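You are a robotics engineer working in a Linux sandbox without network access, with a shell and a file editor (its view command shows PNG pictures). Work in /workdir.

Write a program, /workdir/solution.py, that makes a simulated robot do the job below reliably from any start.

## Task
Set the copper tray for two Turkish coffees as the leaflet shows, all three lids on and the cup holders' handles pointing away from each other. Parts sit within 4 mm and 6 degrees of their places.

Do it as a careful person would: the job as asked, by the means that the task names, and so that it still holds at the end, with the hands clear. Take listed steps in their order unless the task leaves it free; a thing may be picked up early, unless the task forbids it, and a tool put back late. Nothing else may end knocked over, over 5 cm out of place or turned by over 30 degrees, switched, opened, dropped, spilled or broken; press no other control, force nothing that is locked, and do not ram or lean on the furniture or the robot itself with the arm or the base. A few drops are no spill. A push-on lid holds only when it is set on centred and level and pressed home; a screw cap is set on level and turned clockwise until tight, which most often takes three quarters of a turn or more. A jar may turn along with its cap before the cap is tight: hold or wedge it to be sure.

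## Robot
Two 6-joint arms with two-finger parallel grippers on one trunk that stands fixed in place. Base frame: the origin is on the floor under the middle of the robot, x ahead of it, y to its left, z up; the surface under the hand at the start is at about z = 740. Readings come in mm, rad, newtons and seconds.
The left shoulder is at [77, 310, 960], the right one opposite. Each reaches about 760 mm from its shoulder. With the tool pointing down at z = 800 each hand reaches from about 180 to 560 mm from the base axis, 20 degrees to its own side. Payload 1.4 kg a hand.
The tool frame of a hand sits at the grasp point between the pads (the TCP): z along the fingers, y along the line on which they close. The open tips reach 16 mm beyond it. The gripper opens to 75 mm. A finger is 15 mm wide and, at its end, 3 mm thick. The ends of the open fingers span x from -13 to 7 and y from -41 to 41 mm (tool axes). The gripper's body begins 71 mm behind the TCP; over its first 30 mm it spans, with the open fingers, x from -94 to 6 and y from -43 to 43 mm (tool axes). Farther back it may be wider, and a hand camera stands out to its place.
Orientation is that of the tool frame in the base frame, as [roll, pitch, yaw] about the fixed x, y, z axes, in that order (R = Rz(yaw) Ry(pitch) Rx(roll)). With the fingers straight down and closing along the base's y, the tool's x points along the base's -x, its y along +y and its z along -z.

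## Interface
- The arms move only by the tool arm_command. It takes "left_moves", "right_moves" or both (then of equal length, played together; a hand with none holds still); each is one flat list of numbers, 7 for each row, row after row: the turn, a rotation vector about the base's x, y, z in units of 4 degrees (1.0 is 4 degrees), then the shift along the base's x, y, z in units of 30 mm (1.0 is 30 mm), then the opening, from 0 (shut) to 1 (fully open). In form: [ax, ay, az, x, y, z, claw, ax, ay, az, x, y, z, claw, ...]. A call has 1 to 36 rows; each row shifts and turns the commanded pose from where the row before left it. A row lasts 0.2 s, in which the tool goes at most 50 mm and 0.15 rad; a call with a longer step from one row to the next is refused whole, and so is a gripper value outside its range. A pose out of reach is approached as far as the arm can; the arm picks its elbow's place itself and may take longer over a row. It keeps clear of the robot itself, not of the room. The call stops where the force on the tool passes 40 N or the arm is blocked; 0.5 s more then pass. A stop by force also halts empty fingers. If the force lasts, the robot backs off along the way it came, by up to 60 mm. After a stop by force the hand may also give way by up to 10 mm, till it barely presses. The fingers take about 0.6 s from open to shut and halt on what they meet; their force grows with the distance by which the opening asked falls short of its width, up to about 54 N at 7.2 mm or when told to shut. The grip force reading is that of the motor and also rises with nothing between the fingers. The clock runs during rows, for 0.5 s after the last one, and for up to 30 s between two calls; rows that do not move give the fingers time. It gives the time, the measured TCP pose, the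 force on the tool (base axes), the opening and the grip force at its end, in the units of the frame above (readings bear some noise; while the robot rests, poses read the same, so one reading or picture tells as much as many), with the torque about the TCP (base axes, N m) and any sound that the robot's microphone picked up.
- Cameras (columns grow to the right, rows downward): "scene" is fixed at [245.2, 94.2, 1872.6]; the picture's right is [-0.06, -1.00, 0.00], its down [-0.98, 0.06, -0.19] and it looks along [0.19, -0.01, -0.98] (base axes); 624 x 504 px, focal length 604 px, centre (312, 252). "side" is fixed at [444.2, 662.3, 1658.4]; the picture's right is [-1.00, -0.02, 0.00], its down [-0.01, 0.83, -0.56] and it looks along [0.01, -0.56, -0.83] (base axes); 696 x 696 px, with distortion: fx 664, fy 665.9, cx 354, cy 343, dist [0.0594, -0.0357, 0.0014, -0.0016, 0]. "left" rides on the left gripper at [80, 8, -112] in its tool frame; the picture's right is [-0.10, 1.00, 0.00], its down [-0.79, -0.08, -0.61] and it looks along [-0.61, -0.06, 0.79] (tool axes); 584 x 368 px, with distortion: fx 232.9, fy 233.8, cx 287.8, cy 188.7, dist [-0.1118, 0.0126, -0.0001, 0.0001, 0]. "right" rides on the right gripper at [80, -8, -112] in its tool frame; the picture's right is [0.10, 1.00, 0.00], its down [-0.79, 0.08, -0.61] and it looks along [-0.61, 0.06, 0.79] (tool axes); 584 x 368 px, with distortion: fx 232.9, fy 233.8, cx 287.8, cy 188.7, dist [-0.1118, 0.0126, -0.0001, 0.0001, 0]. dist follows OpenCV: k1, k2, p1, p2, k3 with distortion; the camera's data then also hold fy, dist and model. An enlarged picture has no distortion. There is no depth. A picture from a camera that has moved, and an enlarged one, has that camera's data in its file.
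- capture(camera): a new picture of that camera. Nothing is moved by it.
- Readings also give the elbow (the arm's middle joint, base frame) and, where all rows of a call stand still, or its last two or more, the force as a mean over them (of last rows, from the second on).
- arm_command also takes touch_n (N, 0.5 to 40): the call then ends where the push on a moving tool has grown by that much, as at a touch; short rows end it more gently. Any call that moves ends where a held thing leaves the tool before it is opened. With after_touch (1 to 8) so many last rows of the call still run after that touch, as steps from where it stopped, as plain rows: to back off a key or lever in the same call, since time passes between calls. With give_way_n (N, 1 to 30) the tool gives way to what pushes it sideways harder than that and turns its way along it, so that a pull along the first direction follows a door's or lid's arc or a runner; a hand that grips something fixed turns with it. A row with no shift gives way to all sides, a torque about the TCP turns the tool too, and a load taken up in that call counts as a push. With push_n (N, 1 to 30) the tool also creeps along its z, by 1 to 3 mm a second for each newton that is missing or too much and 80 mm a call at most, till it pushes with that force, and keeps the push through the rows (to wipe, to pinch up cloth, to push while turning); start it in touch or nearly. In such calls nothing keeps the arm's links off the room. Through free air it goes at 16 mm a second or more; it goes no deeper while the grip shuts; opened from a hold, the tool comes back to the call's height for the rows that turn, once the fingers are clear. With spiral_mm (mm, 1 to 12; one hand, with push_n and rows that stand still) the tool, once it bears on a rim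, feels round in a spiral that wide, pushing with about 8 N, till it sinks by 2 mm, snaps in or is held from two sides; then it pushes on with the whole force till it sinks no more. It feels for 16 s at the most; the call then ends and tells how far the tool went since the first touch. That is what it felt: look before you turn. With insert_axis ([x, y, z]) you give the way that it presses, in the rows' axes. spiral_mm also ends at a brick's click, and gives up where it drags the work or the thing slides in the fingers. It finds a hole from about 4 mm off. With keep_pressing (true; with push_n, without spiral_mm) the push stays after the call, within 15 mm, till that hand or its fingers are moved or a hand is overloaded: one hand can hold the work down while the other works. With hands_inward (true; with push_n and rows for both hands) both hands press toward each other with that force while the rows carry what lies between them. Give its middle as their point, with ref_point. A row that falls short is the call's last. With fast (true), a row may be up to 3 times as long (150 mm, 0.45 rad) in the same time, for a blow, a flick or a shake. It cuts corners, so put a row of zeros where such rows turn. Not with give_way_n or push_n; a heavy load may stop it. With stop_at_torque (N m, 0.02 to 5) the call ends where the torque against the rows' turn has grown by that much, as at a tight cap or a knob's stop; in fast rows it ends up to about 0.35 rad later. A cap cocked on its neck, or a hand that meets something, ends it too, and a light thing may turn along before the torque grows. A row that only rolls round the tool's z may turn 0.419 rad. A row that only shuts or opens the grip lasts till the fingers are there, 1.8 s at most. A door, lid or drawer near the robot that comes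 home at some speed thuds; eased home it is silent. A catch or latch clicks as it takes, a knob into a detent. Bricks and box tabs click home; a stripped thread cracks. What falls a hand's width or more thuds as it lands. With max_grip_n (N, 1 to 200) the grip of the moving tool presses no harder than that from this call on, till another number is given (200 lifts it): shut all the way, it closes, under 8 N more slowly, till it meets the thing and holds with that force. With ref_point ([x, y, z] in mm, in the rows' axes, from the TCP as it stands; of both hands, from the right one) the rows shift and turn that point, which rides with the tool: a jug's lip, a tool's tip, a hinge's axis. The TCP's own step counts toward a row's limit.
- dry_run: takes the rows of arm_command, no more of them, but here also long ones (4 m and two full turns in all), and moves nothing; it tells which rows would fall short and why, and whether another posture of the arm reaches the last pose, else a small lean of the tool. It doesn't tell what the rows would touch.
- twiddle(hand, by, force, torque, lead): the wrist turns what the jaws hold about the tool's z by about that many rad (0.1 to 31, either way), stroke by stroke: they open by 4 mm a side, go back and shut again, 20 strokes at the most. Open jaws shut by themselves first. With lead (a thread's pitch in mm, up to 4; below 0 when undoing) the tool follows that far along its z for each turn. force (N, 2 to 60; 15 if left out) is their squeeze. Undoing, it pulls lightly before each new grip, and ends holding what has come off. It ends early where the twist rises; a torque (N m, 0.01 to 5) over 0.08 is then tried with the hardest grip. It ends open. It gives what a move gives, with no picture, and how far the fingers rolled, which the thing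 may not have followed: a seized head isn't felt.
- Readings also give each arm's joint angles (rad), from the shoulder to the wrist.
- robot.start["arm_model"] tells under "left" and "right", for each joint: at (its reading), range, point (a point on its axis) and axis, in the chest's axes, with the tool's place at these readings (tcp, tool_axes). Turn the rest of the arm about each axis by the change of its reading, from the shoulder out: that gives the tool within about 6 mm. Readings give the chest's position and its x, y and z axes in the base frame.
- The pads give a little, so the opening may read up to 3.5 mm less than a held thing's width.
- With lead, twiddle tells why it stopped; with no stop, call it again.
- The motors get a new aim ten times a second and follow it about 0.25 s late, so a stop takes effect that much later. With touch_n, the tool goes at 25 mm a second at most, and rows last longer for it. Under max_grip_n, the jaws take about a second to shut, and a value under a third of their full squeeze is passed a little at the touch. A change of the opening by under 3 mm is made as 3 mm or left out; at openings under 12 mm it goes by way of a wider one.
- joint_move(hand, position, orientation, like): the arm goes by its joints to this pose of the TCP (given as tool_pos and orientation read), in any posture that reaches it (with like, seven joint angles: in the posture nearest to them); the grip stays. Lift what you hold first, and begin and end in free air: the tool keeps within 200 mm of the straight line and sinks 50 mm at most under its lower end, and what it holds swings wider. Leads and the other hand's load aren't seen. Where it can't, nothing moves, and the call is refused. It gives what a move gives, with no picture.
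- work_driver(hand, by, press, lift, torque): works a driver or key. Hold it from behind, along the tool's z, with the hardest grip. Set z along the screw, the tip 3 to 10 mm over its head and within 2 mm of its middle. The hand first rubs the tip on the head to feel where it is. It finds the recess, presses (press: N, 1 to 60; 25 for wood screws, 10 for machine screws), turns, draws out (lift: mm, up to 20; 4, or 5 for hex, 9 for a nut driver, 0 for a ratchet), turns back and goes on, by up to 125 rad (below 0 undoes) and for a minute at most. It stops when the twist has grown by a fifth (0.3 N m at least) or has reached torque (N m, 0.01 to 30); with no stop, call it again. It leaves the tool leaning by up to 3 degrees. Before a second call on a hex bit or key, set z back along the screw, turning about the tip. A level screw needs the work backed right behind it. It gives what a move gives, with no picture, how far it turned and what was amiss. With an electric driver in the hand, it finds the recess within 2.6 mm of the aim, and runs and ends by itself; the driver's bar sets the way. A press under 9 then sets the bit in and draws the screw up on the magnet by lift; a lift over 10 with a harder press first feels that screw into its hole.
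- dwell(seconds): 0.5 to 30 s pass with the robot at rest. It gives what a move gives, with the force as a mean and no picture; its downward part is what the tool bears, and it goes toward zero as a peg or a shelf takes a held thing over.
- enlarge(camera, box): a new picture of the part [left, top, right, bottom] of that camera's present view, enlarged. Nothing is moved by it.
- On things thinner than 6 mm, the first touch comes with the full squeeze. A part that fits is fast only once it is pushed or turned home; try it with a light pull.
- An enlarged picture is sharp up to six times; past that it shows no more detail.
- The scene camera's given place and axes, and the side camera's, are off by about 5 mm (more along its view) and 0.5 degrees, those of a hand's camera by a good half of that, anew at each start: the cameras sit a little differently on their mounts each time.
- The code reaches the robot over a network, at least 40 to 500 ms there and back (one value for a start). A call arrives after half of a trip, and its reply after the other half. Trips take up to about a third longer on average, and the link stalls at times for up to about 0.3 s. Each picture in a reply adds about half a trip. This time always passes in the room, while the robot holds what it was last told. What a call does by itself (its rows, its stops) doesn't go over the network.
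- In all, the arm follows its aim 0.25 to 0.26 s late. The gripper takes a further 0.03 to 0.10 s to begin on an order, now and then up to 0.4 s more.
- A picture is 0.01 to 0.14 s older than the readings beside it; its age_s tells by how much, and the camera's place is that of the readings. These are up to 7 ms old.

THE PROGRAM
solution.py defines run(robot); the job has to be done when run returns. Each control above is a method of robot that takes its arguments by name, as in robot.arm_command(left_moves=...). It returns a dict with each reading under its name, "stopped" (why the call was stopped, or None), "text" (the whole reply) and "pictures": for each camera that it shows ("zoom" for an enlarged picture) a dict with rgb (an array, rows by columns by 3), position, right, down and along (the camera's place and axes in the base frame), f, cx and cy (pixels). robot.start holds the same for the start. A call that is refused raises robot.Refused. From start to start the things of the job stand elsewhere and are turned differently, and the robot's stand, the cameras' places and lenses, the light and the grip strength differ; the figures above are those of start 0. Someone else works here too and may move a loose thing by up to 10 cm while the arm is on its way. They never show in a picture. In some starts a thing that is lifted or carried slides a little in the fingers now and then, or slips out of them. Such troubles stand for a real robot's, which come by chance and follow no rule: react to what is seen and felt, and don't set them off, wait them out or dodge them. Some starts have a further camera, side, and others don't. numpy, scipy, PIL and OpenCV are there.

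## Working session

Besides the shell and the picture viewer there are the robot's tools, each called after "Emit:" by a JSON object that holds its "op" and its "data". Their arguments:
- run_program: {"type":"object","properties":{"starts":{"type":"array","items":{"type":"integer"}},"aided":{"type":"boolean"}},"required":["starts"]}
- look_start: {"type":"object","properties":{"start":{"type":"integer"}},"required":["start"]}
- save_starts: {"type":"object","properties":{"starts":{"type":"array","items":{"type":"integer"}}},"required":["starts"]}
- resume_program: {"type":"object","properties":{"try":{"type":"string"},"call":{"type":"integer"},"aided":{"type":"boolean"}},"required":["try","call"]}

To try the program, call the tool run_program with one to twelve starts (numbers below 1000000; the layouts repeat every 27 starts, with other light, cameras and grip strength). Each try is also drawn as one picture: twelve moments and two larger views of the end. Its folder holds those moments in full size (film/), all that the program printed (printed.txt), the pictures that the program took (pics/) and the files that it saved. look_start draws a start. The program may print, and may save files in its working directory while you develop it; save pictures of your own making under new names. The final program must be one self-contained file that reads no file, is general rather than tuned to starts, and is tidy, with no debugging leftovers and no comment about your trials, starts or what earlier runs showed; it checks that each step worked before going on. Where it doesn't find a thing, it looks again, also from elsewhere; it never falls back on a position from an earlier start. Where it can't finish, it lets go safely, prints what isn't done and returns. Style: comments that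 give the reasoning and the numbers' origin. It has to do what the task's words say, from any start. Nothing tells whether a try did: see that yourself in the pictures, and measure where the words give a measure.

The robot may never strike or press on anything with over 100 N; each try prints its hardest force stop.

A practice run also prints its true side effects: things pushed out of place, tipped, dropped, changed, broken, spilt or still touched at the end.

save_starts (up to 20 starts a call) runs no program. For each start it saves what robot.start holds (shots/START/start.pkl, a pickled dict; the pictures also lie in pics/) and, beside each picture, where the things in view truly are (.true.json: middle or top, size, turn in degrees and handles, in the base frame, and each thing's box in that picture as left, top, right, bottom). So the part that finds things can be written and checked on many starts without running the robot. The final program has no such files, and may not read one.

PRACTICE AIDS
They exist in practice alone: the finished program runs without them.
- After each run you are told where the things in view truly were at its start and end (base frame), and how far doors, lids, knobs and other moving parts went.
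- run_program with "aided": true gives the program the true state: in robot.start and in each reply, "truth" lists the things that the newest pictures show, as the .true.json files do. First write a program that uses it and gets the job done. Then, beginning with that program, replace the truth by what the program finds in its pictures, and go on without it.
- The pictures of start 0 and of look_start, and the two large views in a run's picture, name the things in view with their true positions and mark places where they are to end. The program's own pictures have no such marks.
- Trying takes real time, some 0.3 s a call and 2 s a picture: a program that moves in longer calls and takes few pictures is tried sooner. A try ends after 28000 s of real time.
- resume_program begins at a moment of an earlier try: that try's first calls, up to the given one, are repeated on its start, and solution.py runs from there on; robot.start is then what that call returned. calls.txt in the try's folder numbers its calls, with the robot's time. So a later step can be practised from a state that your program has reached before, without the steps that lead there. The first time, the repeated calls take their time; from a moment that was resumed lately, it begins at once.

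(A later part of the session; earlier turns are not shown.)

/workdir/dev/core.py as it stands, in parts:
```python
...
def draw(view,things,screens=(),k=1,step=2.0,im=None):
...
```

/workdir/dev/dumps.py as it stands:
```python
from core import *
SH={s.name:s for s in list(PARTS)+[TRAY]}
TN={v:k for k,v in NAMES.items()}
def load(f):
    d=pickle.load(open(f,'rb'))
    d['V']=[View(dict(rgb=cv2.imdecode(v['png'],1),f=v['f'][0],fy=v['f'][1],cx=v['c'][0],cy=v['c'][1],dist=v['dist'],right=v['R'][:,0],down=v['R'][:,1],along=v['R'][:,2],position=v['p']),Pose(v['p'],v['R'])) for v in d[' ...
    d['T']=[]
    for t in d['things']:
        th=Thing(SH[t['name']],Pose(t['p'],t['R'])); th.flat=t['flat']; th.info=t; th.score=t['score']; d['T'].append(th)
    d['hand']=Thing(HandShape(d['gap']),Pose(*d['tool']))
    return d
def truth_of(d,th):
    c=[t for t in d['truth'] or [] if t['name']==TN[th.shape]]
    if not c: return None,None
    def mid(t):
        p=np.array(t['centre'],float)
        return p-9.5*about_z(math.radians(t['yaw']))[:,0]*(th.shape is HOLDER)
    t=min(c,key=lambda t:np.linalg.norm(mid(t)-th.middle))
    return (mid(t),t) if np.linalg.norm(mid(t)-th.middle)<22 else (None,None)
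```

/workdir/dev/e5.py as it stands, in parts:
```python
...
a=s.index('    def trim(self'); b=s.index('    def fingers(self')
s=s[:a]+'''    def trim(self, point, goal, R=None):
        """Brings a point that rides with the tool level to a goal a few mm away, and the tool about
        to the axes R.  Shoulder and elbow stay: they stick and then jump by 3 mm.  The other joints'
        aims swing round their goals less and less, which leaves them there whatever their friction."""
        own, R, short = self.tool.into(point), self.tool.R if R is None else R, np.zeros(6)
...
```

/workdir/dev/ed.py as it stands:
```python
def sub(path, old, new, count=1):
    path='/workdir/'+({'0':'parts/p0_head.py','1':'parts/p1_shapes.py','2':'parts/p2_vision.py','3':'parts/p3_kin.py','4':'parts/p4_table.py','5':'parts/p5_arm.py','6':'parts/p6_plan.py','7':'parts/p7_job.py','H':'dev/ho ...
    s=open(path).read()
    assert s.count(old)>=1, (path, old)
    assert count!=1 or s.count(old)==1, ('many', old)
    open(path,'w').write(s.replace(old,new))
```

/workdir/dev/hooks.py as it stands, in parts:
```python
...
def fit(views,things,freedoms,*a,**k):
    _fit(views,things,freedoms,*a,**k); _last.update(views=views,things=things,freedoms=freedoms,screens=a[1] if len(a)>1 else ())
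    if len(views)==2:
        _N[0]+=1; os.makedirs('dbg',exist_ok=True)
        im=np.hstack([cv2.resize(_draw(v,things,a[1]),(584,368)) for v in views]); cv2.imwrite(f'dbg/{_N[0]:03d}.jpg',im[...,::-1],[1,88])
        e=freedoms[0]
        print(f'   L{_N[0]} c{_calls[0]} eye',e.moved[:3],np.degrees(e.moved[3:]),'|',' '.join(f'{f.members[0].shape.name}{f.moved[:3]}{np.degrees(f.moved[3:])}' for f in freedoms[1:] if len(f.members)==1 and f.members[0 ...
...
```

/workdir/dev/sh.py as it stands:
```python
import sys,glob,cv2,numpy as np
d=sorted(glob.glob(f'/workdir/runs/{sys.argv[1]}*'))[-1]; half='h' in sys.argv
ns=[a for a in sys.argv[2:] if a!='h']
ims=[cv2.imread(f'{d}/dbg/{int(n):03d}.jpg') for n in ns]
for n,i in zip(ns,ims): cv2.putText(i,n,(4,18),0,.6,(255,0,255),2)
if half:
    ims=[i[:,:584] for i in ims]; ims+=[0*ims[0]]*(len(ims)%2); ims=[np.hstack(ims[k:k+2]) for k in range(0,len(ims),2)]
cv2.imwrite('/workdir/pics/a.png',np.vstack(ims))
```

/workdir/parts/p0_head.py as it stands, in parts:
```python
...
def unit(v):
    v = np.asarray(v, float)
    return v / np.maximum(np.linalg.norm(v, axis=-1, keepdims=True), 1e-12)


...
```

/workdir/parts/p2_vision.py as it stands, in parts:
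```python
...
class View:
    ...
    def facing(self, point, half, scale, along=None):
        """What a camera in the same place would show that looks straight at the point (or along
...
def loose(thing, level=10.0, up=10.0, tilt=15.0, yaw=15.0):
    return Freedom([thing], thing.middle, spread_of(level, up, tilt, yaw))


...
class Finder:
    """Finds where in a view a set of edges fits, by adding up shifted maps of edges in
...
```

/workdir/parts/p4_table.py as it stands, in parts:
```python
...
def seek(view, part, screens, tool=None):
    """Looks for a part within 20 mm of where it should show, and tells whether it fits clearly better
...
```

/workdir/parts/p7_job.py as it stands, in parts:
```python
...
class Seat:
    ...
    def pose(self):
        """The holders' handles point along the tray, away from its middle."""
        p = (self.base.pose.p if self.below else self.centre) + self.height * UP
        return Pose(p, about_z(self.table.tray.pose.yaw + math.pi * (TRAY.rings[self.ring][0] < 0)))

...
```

View /workdir/pics/a.png

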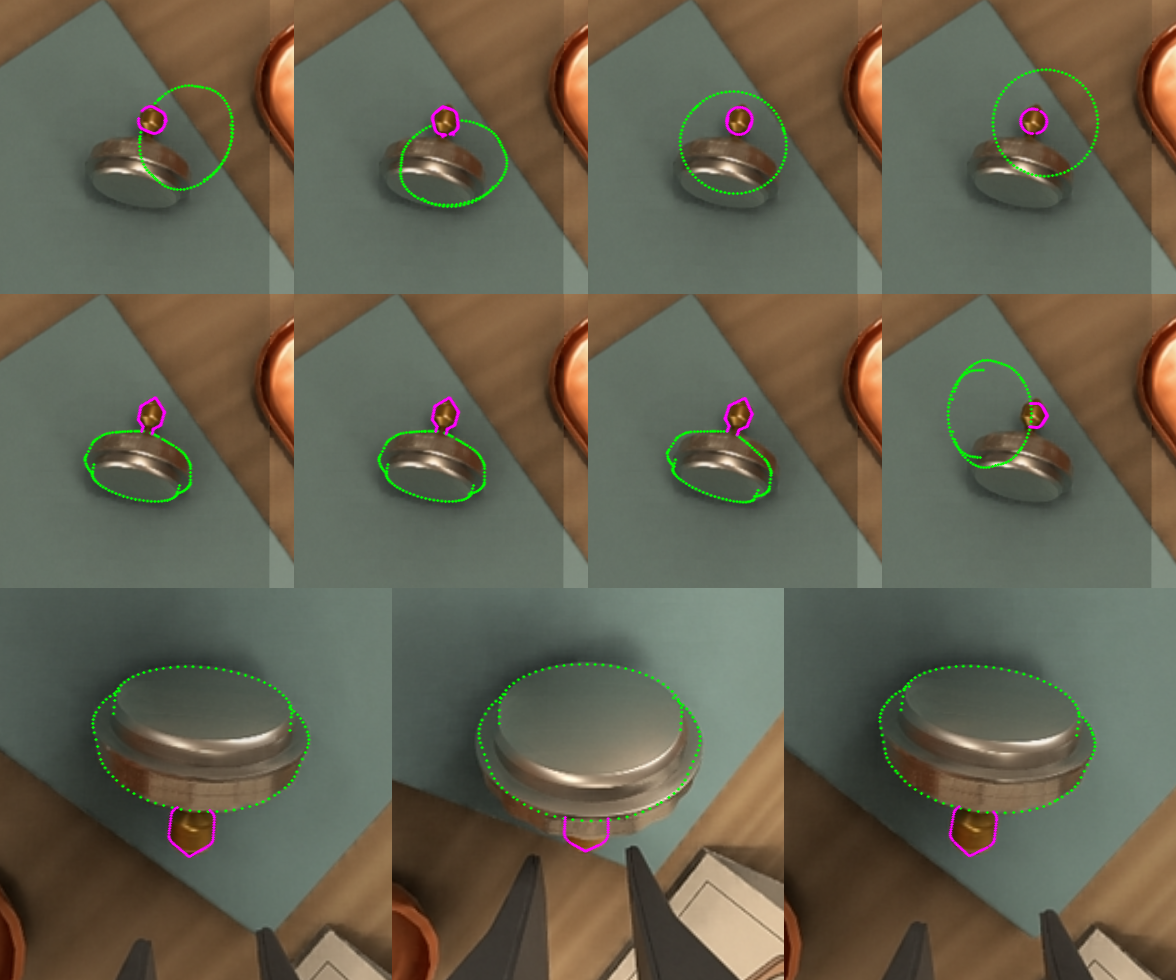

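```bash
cd /workdir; grep -n "Trouble\|CHOOSE\|PUT\|SEEK" runs/036_start69/log.txt | cut -c1-150 | head -24; awk '/CHOOSE.*glass/{c++} c>=1' runs/036_start69/log.txt | grep -v "^      =" | head -70 | sed 's/| tray.*\(glass:[0-9./]*\).*\(glass:[0-9./]*\).*/| \1 \2/' | cut -c1-170
```

```text
2:CHOOSE c31 t97 bowl [630.4 238.9 770.1] left cost 1.0 lean 30 bowl None
8:CHOOSE c38 t109 bowl [630.4 238.9 770.1] left cost 1.0 lean 30 bowl None
26:PUT c67 bowl ok [ 0.7 -0.  -0. ] tilt 0.0 score 0.73 yaw 0.0
29:CHOOSE c71 t156 bowl lid [ 634.6 -204.5  772.3] right cost 1.0 lean 29 bowl None
35:CHOOSE c78 t167 bowl lid [ 634.6 -204.5  772.3] right cost 1.5 lean 37 bowl None
37:Trouble: the bowl lid or a thing near it is not where it was
41:CHOOSE c106 t200 bowl lid [ 618.4 -273.7  776.2] right cost 1.5 lean 37 bowl None
69:PUT c158 bowl lid ok [ 0.1 -0.2 -0. ] tilt 0.0 score 0.81 yaw 0.0
72:CHOOSE c162 t300 glass [620.5 331.5 784.3] left cost 1.0 lean 30 glass- None
90:PUT c192 glass ok [ 1.3 -0.5 -0. ] tilt 0.0 score 0.64 yaw 0.0
91:CHOOSE c192 t351 glass [ 700.8 -450.3  760.7] right cost 16.5 lean 34 glass+ (array([ 291.7, -414.3,  758.8]), array([-0.3,  0.9,  0.1]))
107:PUT c231 glass relay [ 1.8  0.7 -0.2] tilt 86.8 score 0.73 yaw 0.0
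108:CHOOSE c231 t420 glass [ 282.  -379.2  760.7] right cost 2.3 lean 27 glass+ None
128:SEEK glass True 0.67->0.79 [8.2 7.3 8.9] [ 5.  -8.7  0.1]
164:Trouble: the glass does not go down into its place
168:SEEK glass True 0.45->0.69 [-8.7 -8.5 -7.1] [-6.   8.  -0.1]
177:PUT c363 glass relay [ 1.2  0.  -0. ] tilt 0.0 score 0.55 yaw 0.0
181:CHOOSE c384 t806 glass [341.1 -80.5 776.4] right cost 1.0 lean 30 glass+ None
205:PUT c428 glass ok [ 0.7  0.5 -0. ] tilt 0.0 score 0.66 yaw 0.0
212:CHOOSE c434 t900 saucer [ 388.9 -236.4  758.9] left cost 4.1 lean 56 saucer+ None
239:PUT c483 saucer ok [ 0.9 -2.5  0. ] tilt 0.0 score 0.67 yaw 0.0
240:CHOOSE c483 t997 saucer [426.9 303.4 755.8] right cost 4.5 lean 54 saucer- None
268:PUT c535 saucer ok [1.3 1.3 0. ] tilt 0.0 score 0.63 yaw 0.0
279:CHOOSE c543 t1130 holder [ 426.3 -343.5  769.5] right cost 0.0 lean 0 saucer+ None
CHOOSE c162 t300 glass [620.5 331.5 784.3] left cost 1.0 lean 30 glass- None
   L27 c165 eye [-0.7  0.7  0.8] [-0.3 -0.1 -0. ] | glass[ 0.6 -0.8 -0. ][ 0.   0.  -0.1] | glass:0.75/156 cup lid:0.74/28
   L28 c168 eye [-0.  -1.2 -0.2] [-0.2 -0.  -0. ] | glass[-0.2  1.4  0. ][ 0. -0. -0.] | glass:0.75/156 cup lid:0.77/46
   L29 c171 eye [-0.2 -0.   0.2] [-0.1 -0.1  0. ] | glass[ 0.  -0.2 -0. ][ 0.  0. -0.] | glass:0.77/156 cup lid:0.77/52
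   trim [-0.7 -1.2 -0.4] -> [0.2 0.2 0.5] 1
   fingers 0 gap 43.8
   L30 c176 eye [-0.3  0.2  0. ] [ 0. -0. -0.] | glass[ 0.  -0.4  0. ][-0.4 -0.4  0.1] | cup lid:0.76/35 glass:0.77/125
   L31 c179 eye [ 0.5  2.3 -0.1] [ 0.3  0.2 -0. ] | glass[-0.1  0.   0. ][-0.1  0.2  0.1] | tray:0.69/271 bowl:0.73/95 bowl lid:0.75/54 glass:0.72/124
   L32 c182 eye [ 0.1  0.3 -0.3] [ 0.1 -0.1 -0. ] | glass[-0.   0.   0.1][-0.1  0.1  0. ] | tray:0.67/270 bowl:0.69/88 bowl lid:0.76/43 glass:0.70/124
   L33 c185 eye [-0.   0.2  0.5] [ 0. -0. -0.] | glass[0.1 0.  0. ][ 0.2 -0.2 -0. ] | tray:0.67/268 bowl:0.69/87 bowl lid:0.80/32 glass:0.69/124
   fingers 57.6 gap 57.8
   L34 c189 eye [-0.8 -1.3 -0.8] [ 0.   0.  -0.1] | glass[ 0.5  1.  -0.1][-0.8  0.3  0. ] | tray:0.65/274 glass:0.68/156 bowl:0.74/99 bowl lid:0.74/45
   L35 c192 eye [-0.2 -0.4 -0.2] [ 0.1  0.  -0. ] | glass[ 0.2  0.4 -0. ][-0.  0.  0.] | tray:0.65/266 glass:0.64/156 bowl:0.69/97 bowl lid:0.80/61
PUT c192 glass ok [ 1.3 -0.5 -0. ] tilt 0.0 score 0.64 yaw 0.0
CHOOSE c192 t351 glass [ 700.8 -450.3  760.7] right cost 16.5 lean 34 glass+ (array([ 291.7, -414.3,  758.8]), array([-0.3,  0.9,  0.1]))
   L36 c197 eye [-0.5  0.1 -0.4] [ 0.4  0.2 -0. ] | glass[ 2.2 -0.7  0. ][-0.  -0.  -0.2] | glass:0.75/145
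   L37 c200 eye [-0.1  0.8 -0.3] [0.2 0.1 0. ] | glass[ 0.3 -1.   0. ][-0.  -0.  -0.1] | glass:0.75/146
   L38 c203 eye [-0.3  0.6 -0.1] [0.1 0.  0.2] | glass[ 0.1 -1.2  0. ][-0. -0. -0.] | cup lid:0.20/1 glass:0.71/146
   trim [ 0.2 -0.6 -2.2] -> [ 0.5  0.1 -2.7] 1
   trim [-0.5 -0.8 -2. ] -> [-0.2  0.1 -3.1] 1
   trim [-0.6  0.1 -2. ] -> [-0.6  0.1 -2. ] 0
   trim [-1.7  0.  -2.1] -> [-0.6 -0.7 -2.9] 2
   fingers 0 gap 38.1
   L39 c214 eye [ 0.1 -0.4 -0.3] [-0.  -0.1  0.1] | glass[-0.6  1.9 -0.2][-0.1 -0.2  0.2] | cup lid:0.61/14 glass:0.73/126
   L40 c218 eye [0.1 0.2 0.1] [-0.1 -0.1 -0. ] | glass[ 0.  -0.1 -0.1][0.1 0.  0.1] | saucer:0.82/86 holder:0.74/193 glass:0.71/126
   L41 c221 eye [ 0.1 -0.2 -0.4] [-0.2 -0.2 -0.1] | glass[ 0.   0.  -0.1][-0.1 -0.1 -0. ] | saucer:0.71/60 holder:0.76/192 glass:0.68/126
   L42 c224 eye [ 0.   0.3 -0.3] [-0.1 -0.1 -0. ] | glass[ 0.1 -0.  -0.1][0.9 0.1 0.2] | saucer:0.72/56 holder:0.76/190 glass:0.66/126
   fingers 57.6 gap 57.9
   L43 c228 eye [-0.5  0.4  0.1] [-0.  -0.1 -0. ] | glass[1.6 0.6 0.2][-0.   0.  -0.4] | saucer:0.76/74 holder:0.77/191 glass:0.72/143
   L44 c231 eye [0.1 0.3 0.1] [-0.1 -0.1 -0. ] | glass[0.2 0.2 0. ][ 0.  0. -0.] | saucer:0.77/85 holder:0.73/182 glass:0.73/143
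PUT c231 glass relay [ 1.8  0.7 -0.2] tilt 86.8 score 0.73 yaw 0.0
CHOOSE c231 t420 glass [ 282.  -379.2  760.7] right cost 2.3 lean 27 glass+ None
   L45 c235 eye [1.3 1.  1.9] [ 0.5 -0.2 -0.1] | glass[ 0.4 -0.8  0. ][-0.  -0.   0.2] | saucer:0.79/103 holder:0.69/175 glass:0.68/143
   L46 c238 eye [0.2 0.8 0.5] [ 0.3 -0.1  0. ] | glass[-0.2 -0.1  0. ][-0.  -0.  -0.2] | saucer:0.78/105 holder:0.74/163 glass:0.68/143
   L47 c241 eye [0.  0.3 0.1] [ 0.2 -0.2  0. ] | glass[-0.   0.1  0. ][-0. -0. -0.] | saucer:0.73/83 holder:0.74/155 glass:0.69/145
   trim [ 1.1 -0.2  1.4] -> [-0.  -0.3  1.6] 1
   trim [-2.5 -0.1 -2.9] -> [ 0.2  0.  -2.7] 1
   trim [-0.6 -0.4  0.7] -> [-0.6 -0.4  0.7] 0
   fingers 0 gap 43.5
   L48 c249 eye [ 0.2 -0.4  0.7] [ 0.  -0.  -0.1] | glass[-0.3  0.6  1. ][-0.2  0.2 -0.8] | saucer:0.76/109 holder:0.77/167 glass:0.77/120
   L49 c252 eye [ 0.5 -1.9 -0.8] [-0.  -0.4 -0.2] | glass[ 0.  -0.1  0. ][ 0.2 -0.2 -0.1] | glass:0.54/44 glass:0.68/119
   L50 c255 eye [-0.2 -0.3  0.2] [-0.2  0.  -0.1] | glass[-0. -0.  0.][-0.  0.  0.] | glass:0.44/26 glass:0.68/119
   trim [ 2.8  0.1 -4.3] -> [ 1.7  0.8 -4.6] 4
   L51 c262 eye [-0.4  0.5 -0.4] [-0.   0.   0.1] | glass[ 0.  -0.1  0. ][ 0.   0.1 -0.1] | glass:0.44/25 glass:0.67/119
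   trim [ 2.6 -0.3 -4.2] -> [ 0.9  0.1 -4.7] 4
   L52 c268 eye [ 0.2 -0.1  0.3] [-0.  0.  0.] | glass[-0.  -0.  -0.1][-0. -0.  0.] | glass:0.44/25 glass:0.68/119
   L53 c271 eye [-0.1  0.2 -0. ] [-0. -0. -0.] | glass[ 0.  -0.   0.2][-0.   0.1 -0. ] | glass:0.48/18 glass:0.67/119
SEEK glass True 0.67->0.79 [8.2 7.3 8.9] [ 5.  -8.7  0.1]
   L54 c271 eye [-0.  0.  0.] [-0. -0. -0.] | glass[ 0.1 -0.1  0.2][ 0.5  0.4 -0.1] | glass:0.48/18 glass:0.52/123
   L55 c274 eye [ 0.1 -0.2 -0.2] [ 0.2 -0.   0.1] | glass[-0.1  0.   0.2][0.2 0.2 0.2] | glass:0.55/34 glass:0.49/123
   trim [-2.6 -2.  -9.8] -> [-2.4 -0.9 -9.8] 4
   L56 c280 eye [-0.1  0.3 -0.1] [-0. -0.  0.] | glass[-0. -0. -0.][ 0. -0. -0.] | glass:0.46/35 glass:0.49/123
   trim [-2.3 -1.5 -9.7] -> [-1.7 -1.7 -9.9] 4
   L57 c286 eye [-0.  -0.2 -0.1] [-0. -0.  0.] | glass[-0.  -0.1 -0. ][ 0.1  0.1 -0. ] | glass:0.47/37 glass:0.49/123
   trim [-1.6 -1.3 -9.8] -> [-1.2 -1.1 -9.9] 4
   L58 c293 eye [-0.3  0.9  0.7] [ 0.  -0.1  0.1] | glass[-0. -0.  0.][-0.1 -0.2  0. ] | glass:0.48/27 glass:0.50/123
   L59 c296 eye [-0.2  0.1 -1. ] [-0.  0.  0.] | glass[-0. -0. -0.][-0.1 -0.   0. ] | glass:0.52/32 glass:0.50/123
   trim [-3.  -1.7 -9.6] -> [-1.9 -2.1 -9.6] 4
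   L60 c303 eye [ 0.2 -0.2  0.1] [ 0.1  0.  -0. ] | glass[-0.  0.  0.][0.2 0.1 0.1] | glass:0.56/34 glass:0.49/122
   trim [-2.2 -1.9 -9.7] -> [-1.6 -1.4 -9.6] 4
   L61 c309 eye [ 0.  -0.   0.2] [ 0.1  0.  -0. ] | glass[-0. -0. -0.][ 0.1  0.1 -0.1] | glass:0.52/35 glass:0.50/123
   trim [-1.5 -1.4 -9.7] -> [-1.2 -1.9 -9.9] 4
   L62 c316 eye [-0.1  0.4  0.4] [-0.1 -0.1 -0. ] | glass[-0.  -0.   0.1][-0.1 -0.1  0. ] | glass:0.45/26 glass:0.49/122
   L63 c319 eye [ 0.  -0.5 -0.6] [0.  0.1 0. ] | glass[-0.1  0.  -0. ][-0.   0.1  0.2] | glass:0.52/34 glass:0.49/123
   trim [ -2.6  -1.1 -10.2] -> [-1.6 -0.8 -9.9] 4
   L64 c325 eye [-0.1  0.2 -0.1] [ 0. -0. -0.] | glass[ 0.  -0.1  0. ][ 0.  -0.1 -0.2] | glass:0.48/36 glass:0.50/123
   trim [-1.6 -1.1 -9.8] -> [-1.2 -0.8 -9.9] 4
   L65 c331 eye [ 0.   0.  -0.1] [-0. -0.  0.] | glass[-0. -0.  0.][ 0.1  0.1 -0. ] | glass:0.48/37 glass:0.50/123
   trim [-1.2 -1.  -9.8] -> [-0.7 -1.9 -9.7] 4
   L66 c338 eye [-0.   0.3  0.6] [ 0.1 -0.1  0. ] | glass[-0.  0. -0.][-0.3 -0.3  0. ] | glass:0.45/28 glass:0.50/122
```

```bash
cd /workdir; cat parts/p5_arm.py
```

```text
# ------------------------------------------------------------------ moving an arm

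class Trouble(Exception):
    """A step didn't work.  The table is then looked over anew, and the step is tried again."""


OPEN = 75.0
# Friction holds each joint till its command leads by this much (rad), as small steps show.
LEAD = np.array([0.0045, 0.016, 0.007, 0.008, 0.007, 0.006])
SWING = (1.2, 1.2, -1.0, -1.0, 0.8, 0.8, -0.6, -0.6, 0.4, 0.0)       # shares of that lead, row by row
# What no offset explains of the tool's true place; it is new after 150 mm of travel.
WANDER = spread_of(1.5, 1.5, 0.35, 0.35)


class Arm:
    """An arm, with a running estimate (a Kalman filter) of where its tool truly is.  The state
    is the six joints' offsets, a shift against the map, and a small rest that wanders."""

    def __init__(self, robot, side):
        self.robot, self.side, self.name = robot, side, 'left' if side > 0 else 'right'
        self.state = np.zeros(15)
        self.forget()
        self.held, self.grip = None, None            # the held part, and its pose in the tool's frame
        self.source = None                           # the pose that it was taken from
        self.busy_with = None                        # the shape of the part that the fingers are near
        self.read = self.aim = self.reading(robot.start)
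        self.note(robot.start)
        self.mount = self.read.inverse() * View(robot.start['pictures'][self.name]).pose
        self.opening, self.parked, self.calibrated = OPEN, False, False
        self.heading, self.sag = np.zeros(6), np.zeros(6)      # each joint's last way, and its steady miss

    def forget(self):
        self.doubt = block_diag(np.eye(6) * math.radians(2) ** 2, np.diag([8.0, 8.0, 3.0]) ** 2, WANDER)
        self.aligned = False

    def reading(self, reply):
        return Pose(reply[self.name + '_tool_pos'],
                    Rotation.from_euler('xyz', reply[self.name + '_orientation']).as_matrix())

    def note(self, reply):
        before, self.read, self.gap = self.read, self.reading(reply), reply[self.name + '_finger_gap']
        self.q = joints_for(self.read.p, self.read.R, self.side)[0]
        way = np.linalg.norm(self.read.p - before.p) + 150 * np.linalg.norm(turn_of(self.read.R @ before.R.T))
        kept = np.r_[np.ones(9), np.full(6, math.exp(-way / 150))]
        self.state *= kept
        self.doubt *= np.outer(kept, kept)
        self.doubt[9:, 9:] += (1 - kept[-1] ** 2 + 0.1 * min(way, 1)) * WANDER      # with the gears' play
        self.update()

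    def tool_at(self, q):
        pose = chain(q + self.state[:6], self.side)[0]
        return Pose(pose.p + self.state[6:9] + self.state[9:12], turn(self.state[12:]) @ pose.R)

    def joints(self, p, R):
        """The readings at which the tool is truly at these poses, and their slack."""
        return joints_for(p - self.state[6:9] - self.state[9:12], turn(-self.state[12:]) @ R,
                          self.side, self.state[:6])

    def update(self):
        self.tool = self.tool_at(self.q)
        if self.held:
            self.held.pose = self.tool * self.grip

    def jacobian(self):
        """How the tool shifts and turns with each number of the state."""
        pose, points, axes = chain(self.q + self.state[:6], self.side)
        return np.c_[np.c_[np.cross(axes, pose.p - points), axes].T, np.eye(6)[:, :3], np.eye(6)]

    def freedom(self, members):
        J = self.jacobian()
        return Freedom(members, self.tool.p, J @ self.doubt @ J.T)

    def learn(self, freedom):
        """Takes over what a fit has found out about the tool's place."""
        gain = self.doubt @ self.jacobian().T @ np.linalg.inv(freedom.covariance)
        self.state += gain @ freedom.moved
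        self.doubt -= gain @ (freedom.covariance - freedom.left_over) @ gain.T
        # The joints act on the tool not quite linearly; the rest takes up the difference.
        tool, found = self.tool_at(self.q), freedom.members[0].pose
        self.state[9:] += np.r_[found.p - tool.p, turn_of(found.R @ tool.R.T)]
        self.update()

    def play(self, aims, **options):
        """Commands these poses, one row each."""
        rows, self.parked = [], False
        for aim in aims:
            shift, angle = aim.p - self.aim.p, turn_of(aim.R @ self.aim.R.T)
            n = 1 + int(max(np.linalg.norm(shift) / 49, np.linalg.norm(angle) / 0.148))    # a row's limits
            # The robot rounds each row to 0.1 mm and 0.01 degrees, which must not add up.
            shift, degrees = np.round(shift / n, 1), np.round(np.degrees(angle) / n, 2)
            rows += [[*degrees / 4, *shift / 30, self.opening / OPEN]] * n
            self.aim = Pose(self.aim.p + n * shift, turn(n * np.radians(degrees)) @ self.aim.R)
        for first in range(0, len(rows), 36):
            moves = {self.name + '_moves': np.ravel(rows[first:first + 36]).tolist()}
            reply = self.robot.arm_command(**moves, **options)
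            self.note(reply)
            if reply['stopped'] or 'out of reach' in reply['text']:      # either drops the rows that are left
                self.aim, self.heading = self.read, np.zeros(6)
                raise Trouble(f"the {self.name} arm was stopped: {reply['stopped'] or 'out of reach'}")
        if np.linalg.norm(self.read.p - self.aim.p) > 45 or np.linalg.norm(turn_of(self.read.R @ self.aim.R.T)) > 0.2:
            self.aim, self.heading = self.read, np.zeros(6)
            raise Trouble(f'the {self.name} arm does not follow')

    def aim_for(self, q):
        return chain(np.clip(q, LOW + 0.02, HIGH - 0.02), self.side)[0]

    def follow(self, path, learn=True):
        """Goes through joint readings, one row each; every joint is led by its friction."""
        aims, last = [], self.q
        for q in path:
            self.heading = np.clip(self.heading + (q - last) / 0.0015, -1, 1)
            aims.append(self.aim_for(q + self.sag + self.heading * LEAD))
            last = q
        self.play(aims + aims[-1:])
        if learn:
            self.sag = np.clip(self.sag + 0.35 * (last - self.q), -0.03, 0.03)

    def line(self, goal, speed, learn=True):
        """Takes the tool straight to a true pose."""
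        self.follow(self.readings_for(eased([self.tool, goal], speed)), learn)

    def readings_for(self, poses):
        q = self.joints(np.array([pose.p for pose in poses]), np.array([pose.R for pose in poses]))[0]
        return np.clip(q, LOW + 0.01, HIGH - 0.01)

    def trim(self, point, goal, R=None):
        """Brings a point that rides with the tool level to a goal a few mm away, and the tool about
        to the axes R.  Shoulder and elbow stay: they stick and then jump by 3 mm.  The other joints'
        aims swing round their goals less and less, which leaves them there whatever their friction."""
        own, R, short = self.tool.into(point), self.tool.R if R is None else R, np.zeros(6)
        weights, free = np.array([1, 1, 0.1, 20, 20, 20]), [0, 3, 4, 5]
        for _ in range(4):
            point = self.tool.out(own)
            miss = np.r_[(goal - point)[:2], 0, turn_of(R @ self.tool.R.T)] * weights
            J = self.jacobian()[:, :6]
            J[:3] += np.cross(J[3:].T, point - self.tool.p).T
            J *= weights[:, None]
            step = np.zeros(6)
            step[free] = np.linalg.lstsq(J[:, free], miss * min(1, 6 / (np.linalg.norm(miss) + 1e-9)), rcond=None)[0]
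            step *= np.abs(step) * np.linalg.norm(J, axis=0) > 0.3
            if np.linalg.norm(J @ step) < 0.6:
                break
            q, self.heading = self.q + step, np.zeros(6)
            self.play([self.aim_for(q + short + share * LEAD * np.sign(step)) for share in SWING])
            short = (short + 0.4 * (q - self.q)) * (step != 0)         # a load holds a joint back

    def fingers(self, opening, **options):
        self.opening = min(opening, OPEN)
        self.play([self.aim] * 2, **options)

    def calibrate(self):
        """The camera sits up to 13 mm off its stated place.  The open fingers show where."""
        picture = self.robot.enlarge(camera=self.name, box=[197, 110, 387, 230])['pictures']['zoom']
        view, hand, found = View(picture), Thing(HandShape(self.gap), Pose()), []
        for along in (-5, 0, 5, 10):
            for aside in (-3, 3):
                view.pose = self.mount.shifted(along * self.mount.axis + [0, aside, 0])
                fit([view], [hand], [Freedom([view], view.pose.p, spread_of(6, 6, 0.3, 0.3))],
                    [6, 3, 1.5, 0.8, 0.6], step=1.5)
                found.append((hand.score, view.pose))
        score, mount = max(found, key=lambda f: f[0])
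        if score > 0.6:
            self.mount = mount
        return score > 0.6

    def views(self, point, half):
        """An enlarged picture round the point and a wide one, from where the camera truly is."""
        wide = View(self.robot.capture(camera=self.name)['pictures'][self.name], self.tool * self.mount)
        return [enlarged(self.robot, self.name, wide, point, half), wide]


def eased(poses, speed):
    """Poses for rows along a chain of poses that gather speed and lose it again.  speed is
    in mm a row; a turn counts by the way of a point 250 mm from its axis."""
    steps = [max(np.linalg.norm(b.p - a.p), 250 * np.linalg.norm(turn_of(b.R @ a.R.T)), 1e-6)
             for a, b in zip(poses, poses[1:])]
    way = np.r_[0, np.cumsum(steps)]
    n = 1 + int(way[-1] / speed + min(2, way[-1] / 10))
    pace = np.minimum(np.minimum(np.arange(1, n + 1), np.arange(n, 0, -1)), 3)
    rows = []
    for at in np.interp(np.cumsum(pace) / pace.sum() * way[-1], way, np.arange(len(way))):
        k = min(int(at), len(steps) - 1)
        a, b = poses[k:k + 2]
        rows.append(Pose(a.p + (at - k) * (b.p - a.p), turn((at - k) * turn_of(b.R @ a.R.T)) @ a.R))
    return rows
```

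```bash
cd /workdir; python dev/sh.py 036_start69 53 54; grep -h -A1 "^SEEK" runs/03[3-6]*/log.txt | grep -v "^--" | sed 's/eye.*| \(.*\) | /\1 | /' | cut -c1-200
```

```text
SEEK glass True 0.50->0.61 [ 6.1 -4.8 -0.3] [ -8.2 -12.4   0.2]
   L32 c143 glass[-0.1  0.1  0.1][ 0.1 -0.  -0. ] | tray:0.72/236 bowl lid:0.83/89 bowl:0.76/95 glass:0.53/143
SEEK glass True 0.52->0.76 [-9.3  5.4 -7.5] [ 6.6 12.1  0.2]
   L34 c146 glass[ 0.2 -0.1 -0.2][-0. -0.  0.] | tray:0.70/246 bowl lid:0.78/42 bowl:0.79/74 glass:0.76/135
SEEK bowl lid False 0.11->0.22 [-23.   -9.5   2.1] [-2.2  5.8 -1.2]
   L17 c86 bowl lid[-0.8 -0.3  0.6][-0.6 -0.1  0.1] | tray:0.65/133 bowl lid:0.22/140 glass:0.75/73 cup:0.75/109
SEEK glass True 0.54->0.69 [ 2.7  1.6 -0.4] [ 0.9 -2.3 -0.2]
   L51 c244 glass[ 0.  0. -0.][-0.  0. -0.] | tray:0.61/265 saucer:0.69/13 bowl lid:0.71/117 bowl:0.70/82 glass:0.54/143 glass:0.69/140
SEEK glass True 0.67->0.79 [8.2 7.3 8.9] [ 5.  -8.7  0.1]
   L54 c271 glass[ 0.1 -0.1  0.2][ 0.5  0.4 -0.1] | tray:0.62/226 glass:0.48/18 bowl:0.73/94 bowl lid:0.64/67 glass:0.52/123
SEEK glass True 0.45->0.69 [-8.7 -8.5 -7.1] [-6.   8.  -0.1]
   L68 c343 glass[ 0.  -0.1  0. ][ 0.   0.1 -0.1] | tray:0.43/308 saucer:0.85/40 glass:0.69/122
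SEEK cup lid False 0.35->0.44 [ 6.3 -1.1 -4.2] [-5.8 -7.4 -6.8]
   L141 c665 cup lid[ 0.4 -0.1 -0.4][-0.3 -0.3 -0.3] | tray:0.41/189 saucer:0.73/51 cup:0.76/29 holder:0.68/93 glass:0.65/60 cup lid:0.45/121
SEEK cup lid False 0.15->0.40 [12.6  7.7 -1.9] [-0.4 -3.6 -3.9]
   L148 c719 cup lid[ 1.6  0.4 -0.1][ 2.7 -3.  -3.9] | tray:0.41/172 saucer:0.73/49 cup:0.77/29 holder:0.69/85 glass:0.68/49 cup lid:0.45/110
SEEK bowl lid True 0.68->0.80 [-4.  2.  2.] [ 1.  -0.6  0. ]
   L20 c104 bowl lid[-0.3  0.   0.2][ 0.2  0.1 -0. ] | cup lid:0.82/78 bowl lid:0.80/114
```

View /workdir/pics/a.png

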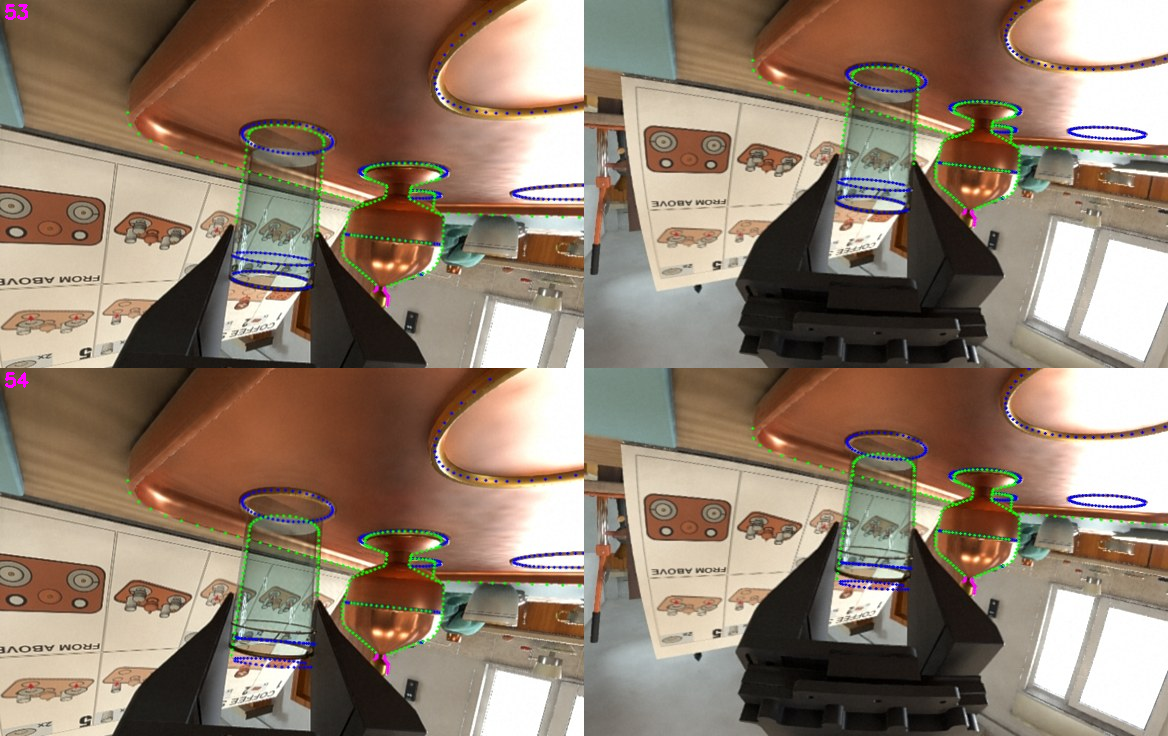

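```bash
cd /workdir/dev; cat > t54.py <<'E'
from dumps import *
d=load('/workdir/runs/036_start69/dump/053.pkl')
p=[t for t in d['T'] if t.info['held']][0]; V=d['V']; scr=[d['hand']]+d['T'][1:]
start=p.pose; ims=[draw(V[0].facing(p.middle,60,3.2),[p],scr)]
print(p.score)
r=seek(V[0],p,scr,d['hand'].pose); print(r,p.score,p.gold,p.seen,p.pose.p-start.p)
ims.append(draw(V[0].facing(p.middle,60,3.2),[p],scr))
for k in range(3):
    fit(V[:1],[p],[loose(p,.01,.01,.01,.01)],[1.5],scr); print(p.score,p.gold,p.seen)
cv2.imwrite('/workdir/pics/a.png',np.hstack(ims)[...,::-1])
E
python t54.py
```

```text
0.6689802613274655
True 0.7856869172147981 0.22694073269044313 77 [8.21 7.27 8.86]
0.745700875626973 0.5573058610227624 69
0.7456738188076478 0.557312516882869 69
0.7457019999042793 0.5573211947509038 69
```

View /workdir/pics/a.png

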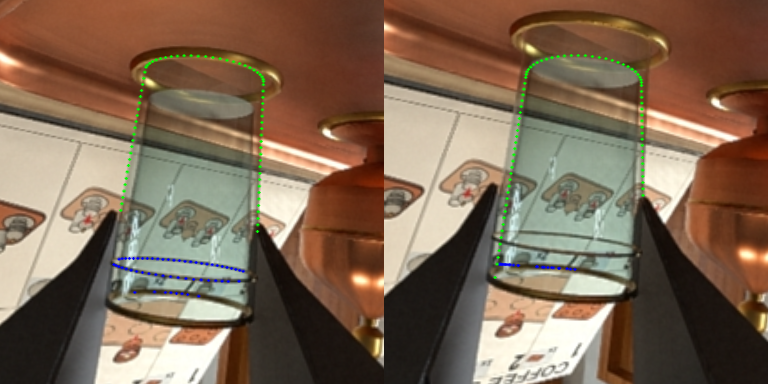

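```bash
cd /workdir/dev; cat > e.py <<'E'
from ed import sub
sub(1,'''        rays = unit(eye - points)
        nearest = np.sum((self.middle - points) * rays, axis=1)
        miss = np.linalg.norm(points + rays * nearest[:, None] - self.middle, axis=1)
        near = (miss < self.bound) & (nearest > -self.bound)
''','''        rays, lengths = unit(eye - points), np.linalg.norm(eye - points, axis=1)
        nearest = np.sum((self.middle - points) * rays, axis=1)
        miss = np.linalg.norm(points + rays * nearest[:, None] - self.middle, axis=1)
        near = (miss < self.bound) & (nearest > -self.bound) & (nearest < lengths)
''')
sub(4,'''    start, before, finder = part.pose, part.score, Finder(view.facing(part.middle, 80, 1.0))
    found = []
''','''    start, before, seen = part.pose, part.score, max(part.seen, 1)
    finder, found = Finder(view.facing(part.middle, 80, 1.0)), []
''')
sub(4,'''        found.append((part.score, part.pose))
    score, pose''','''        found.append((part.score * min(1, 1.1 * part.seen / seen), part.pose))       # hiding edges is no gain
    score, pose''')
E
python e.py; sed -i 's/^print(p.score)$/fit(V[:1],[p],[loose(p,.01,.01,.01,.01)],[1.5],scr); print(p.score,p.seen)/' t54.py; python t54.py
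```

```text
0.6689614939677704 119
False 0.6689614939677704 0.14788544978841953 124 [-0.  0. -0.]
0.6689606337286509 0.5580487552907799 119
0.6689606332720073 0.5580487551145756 119
0.6689590738685399 0.5580487572659492 119
```

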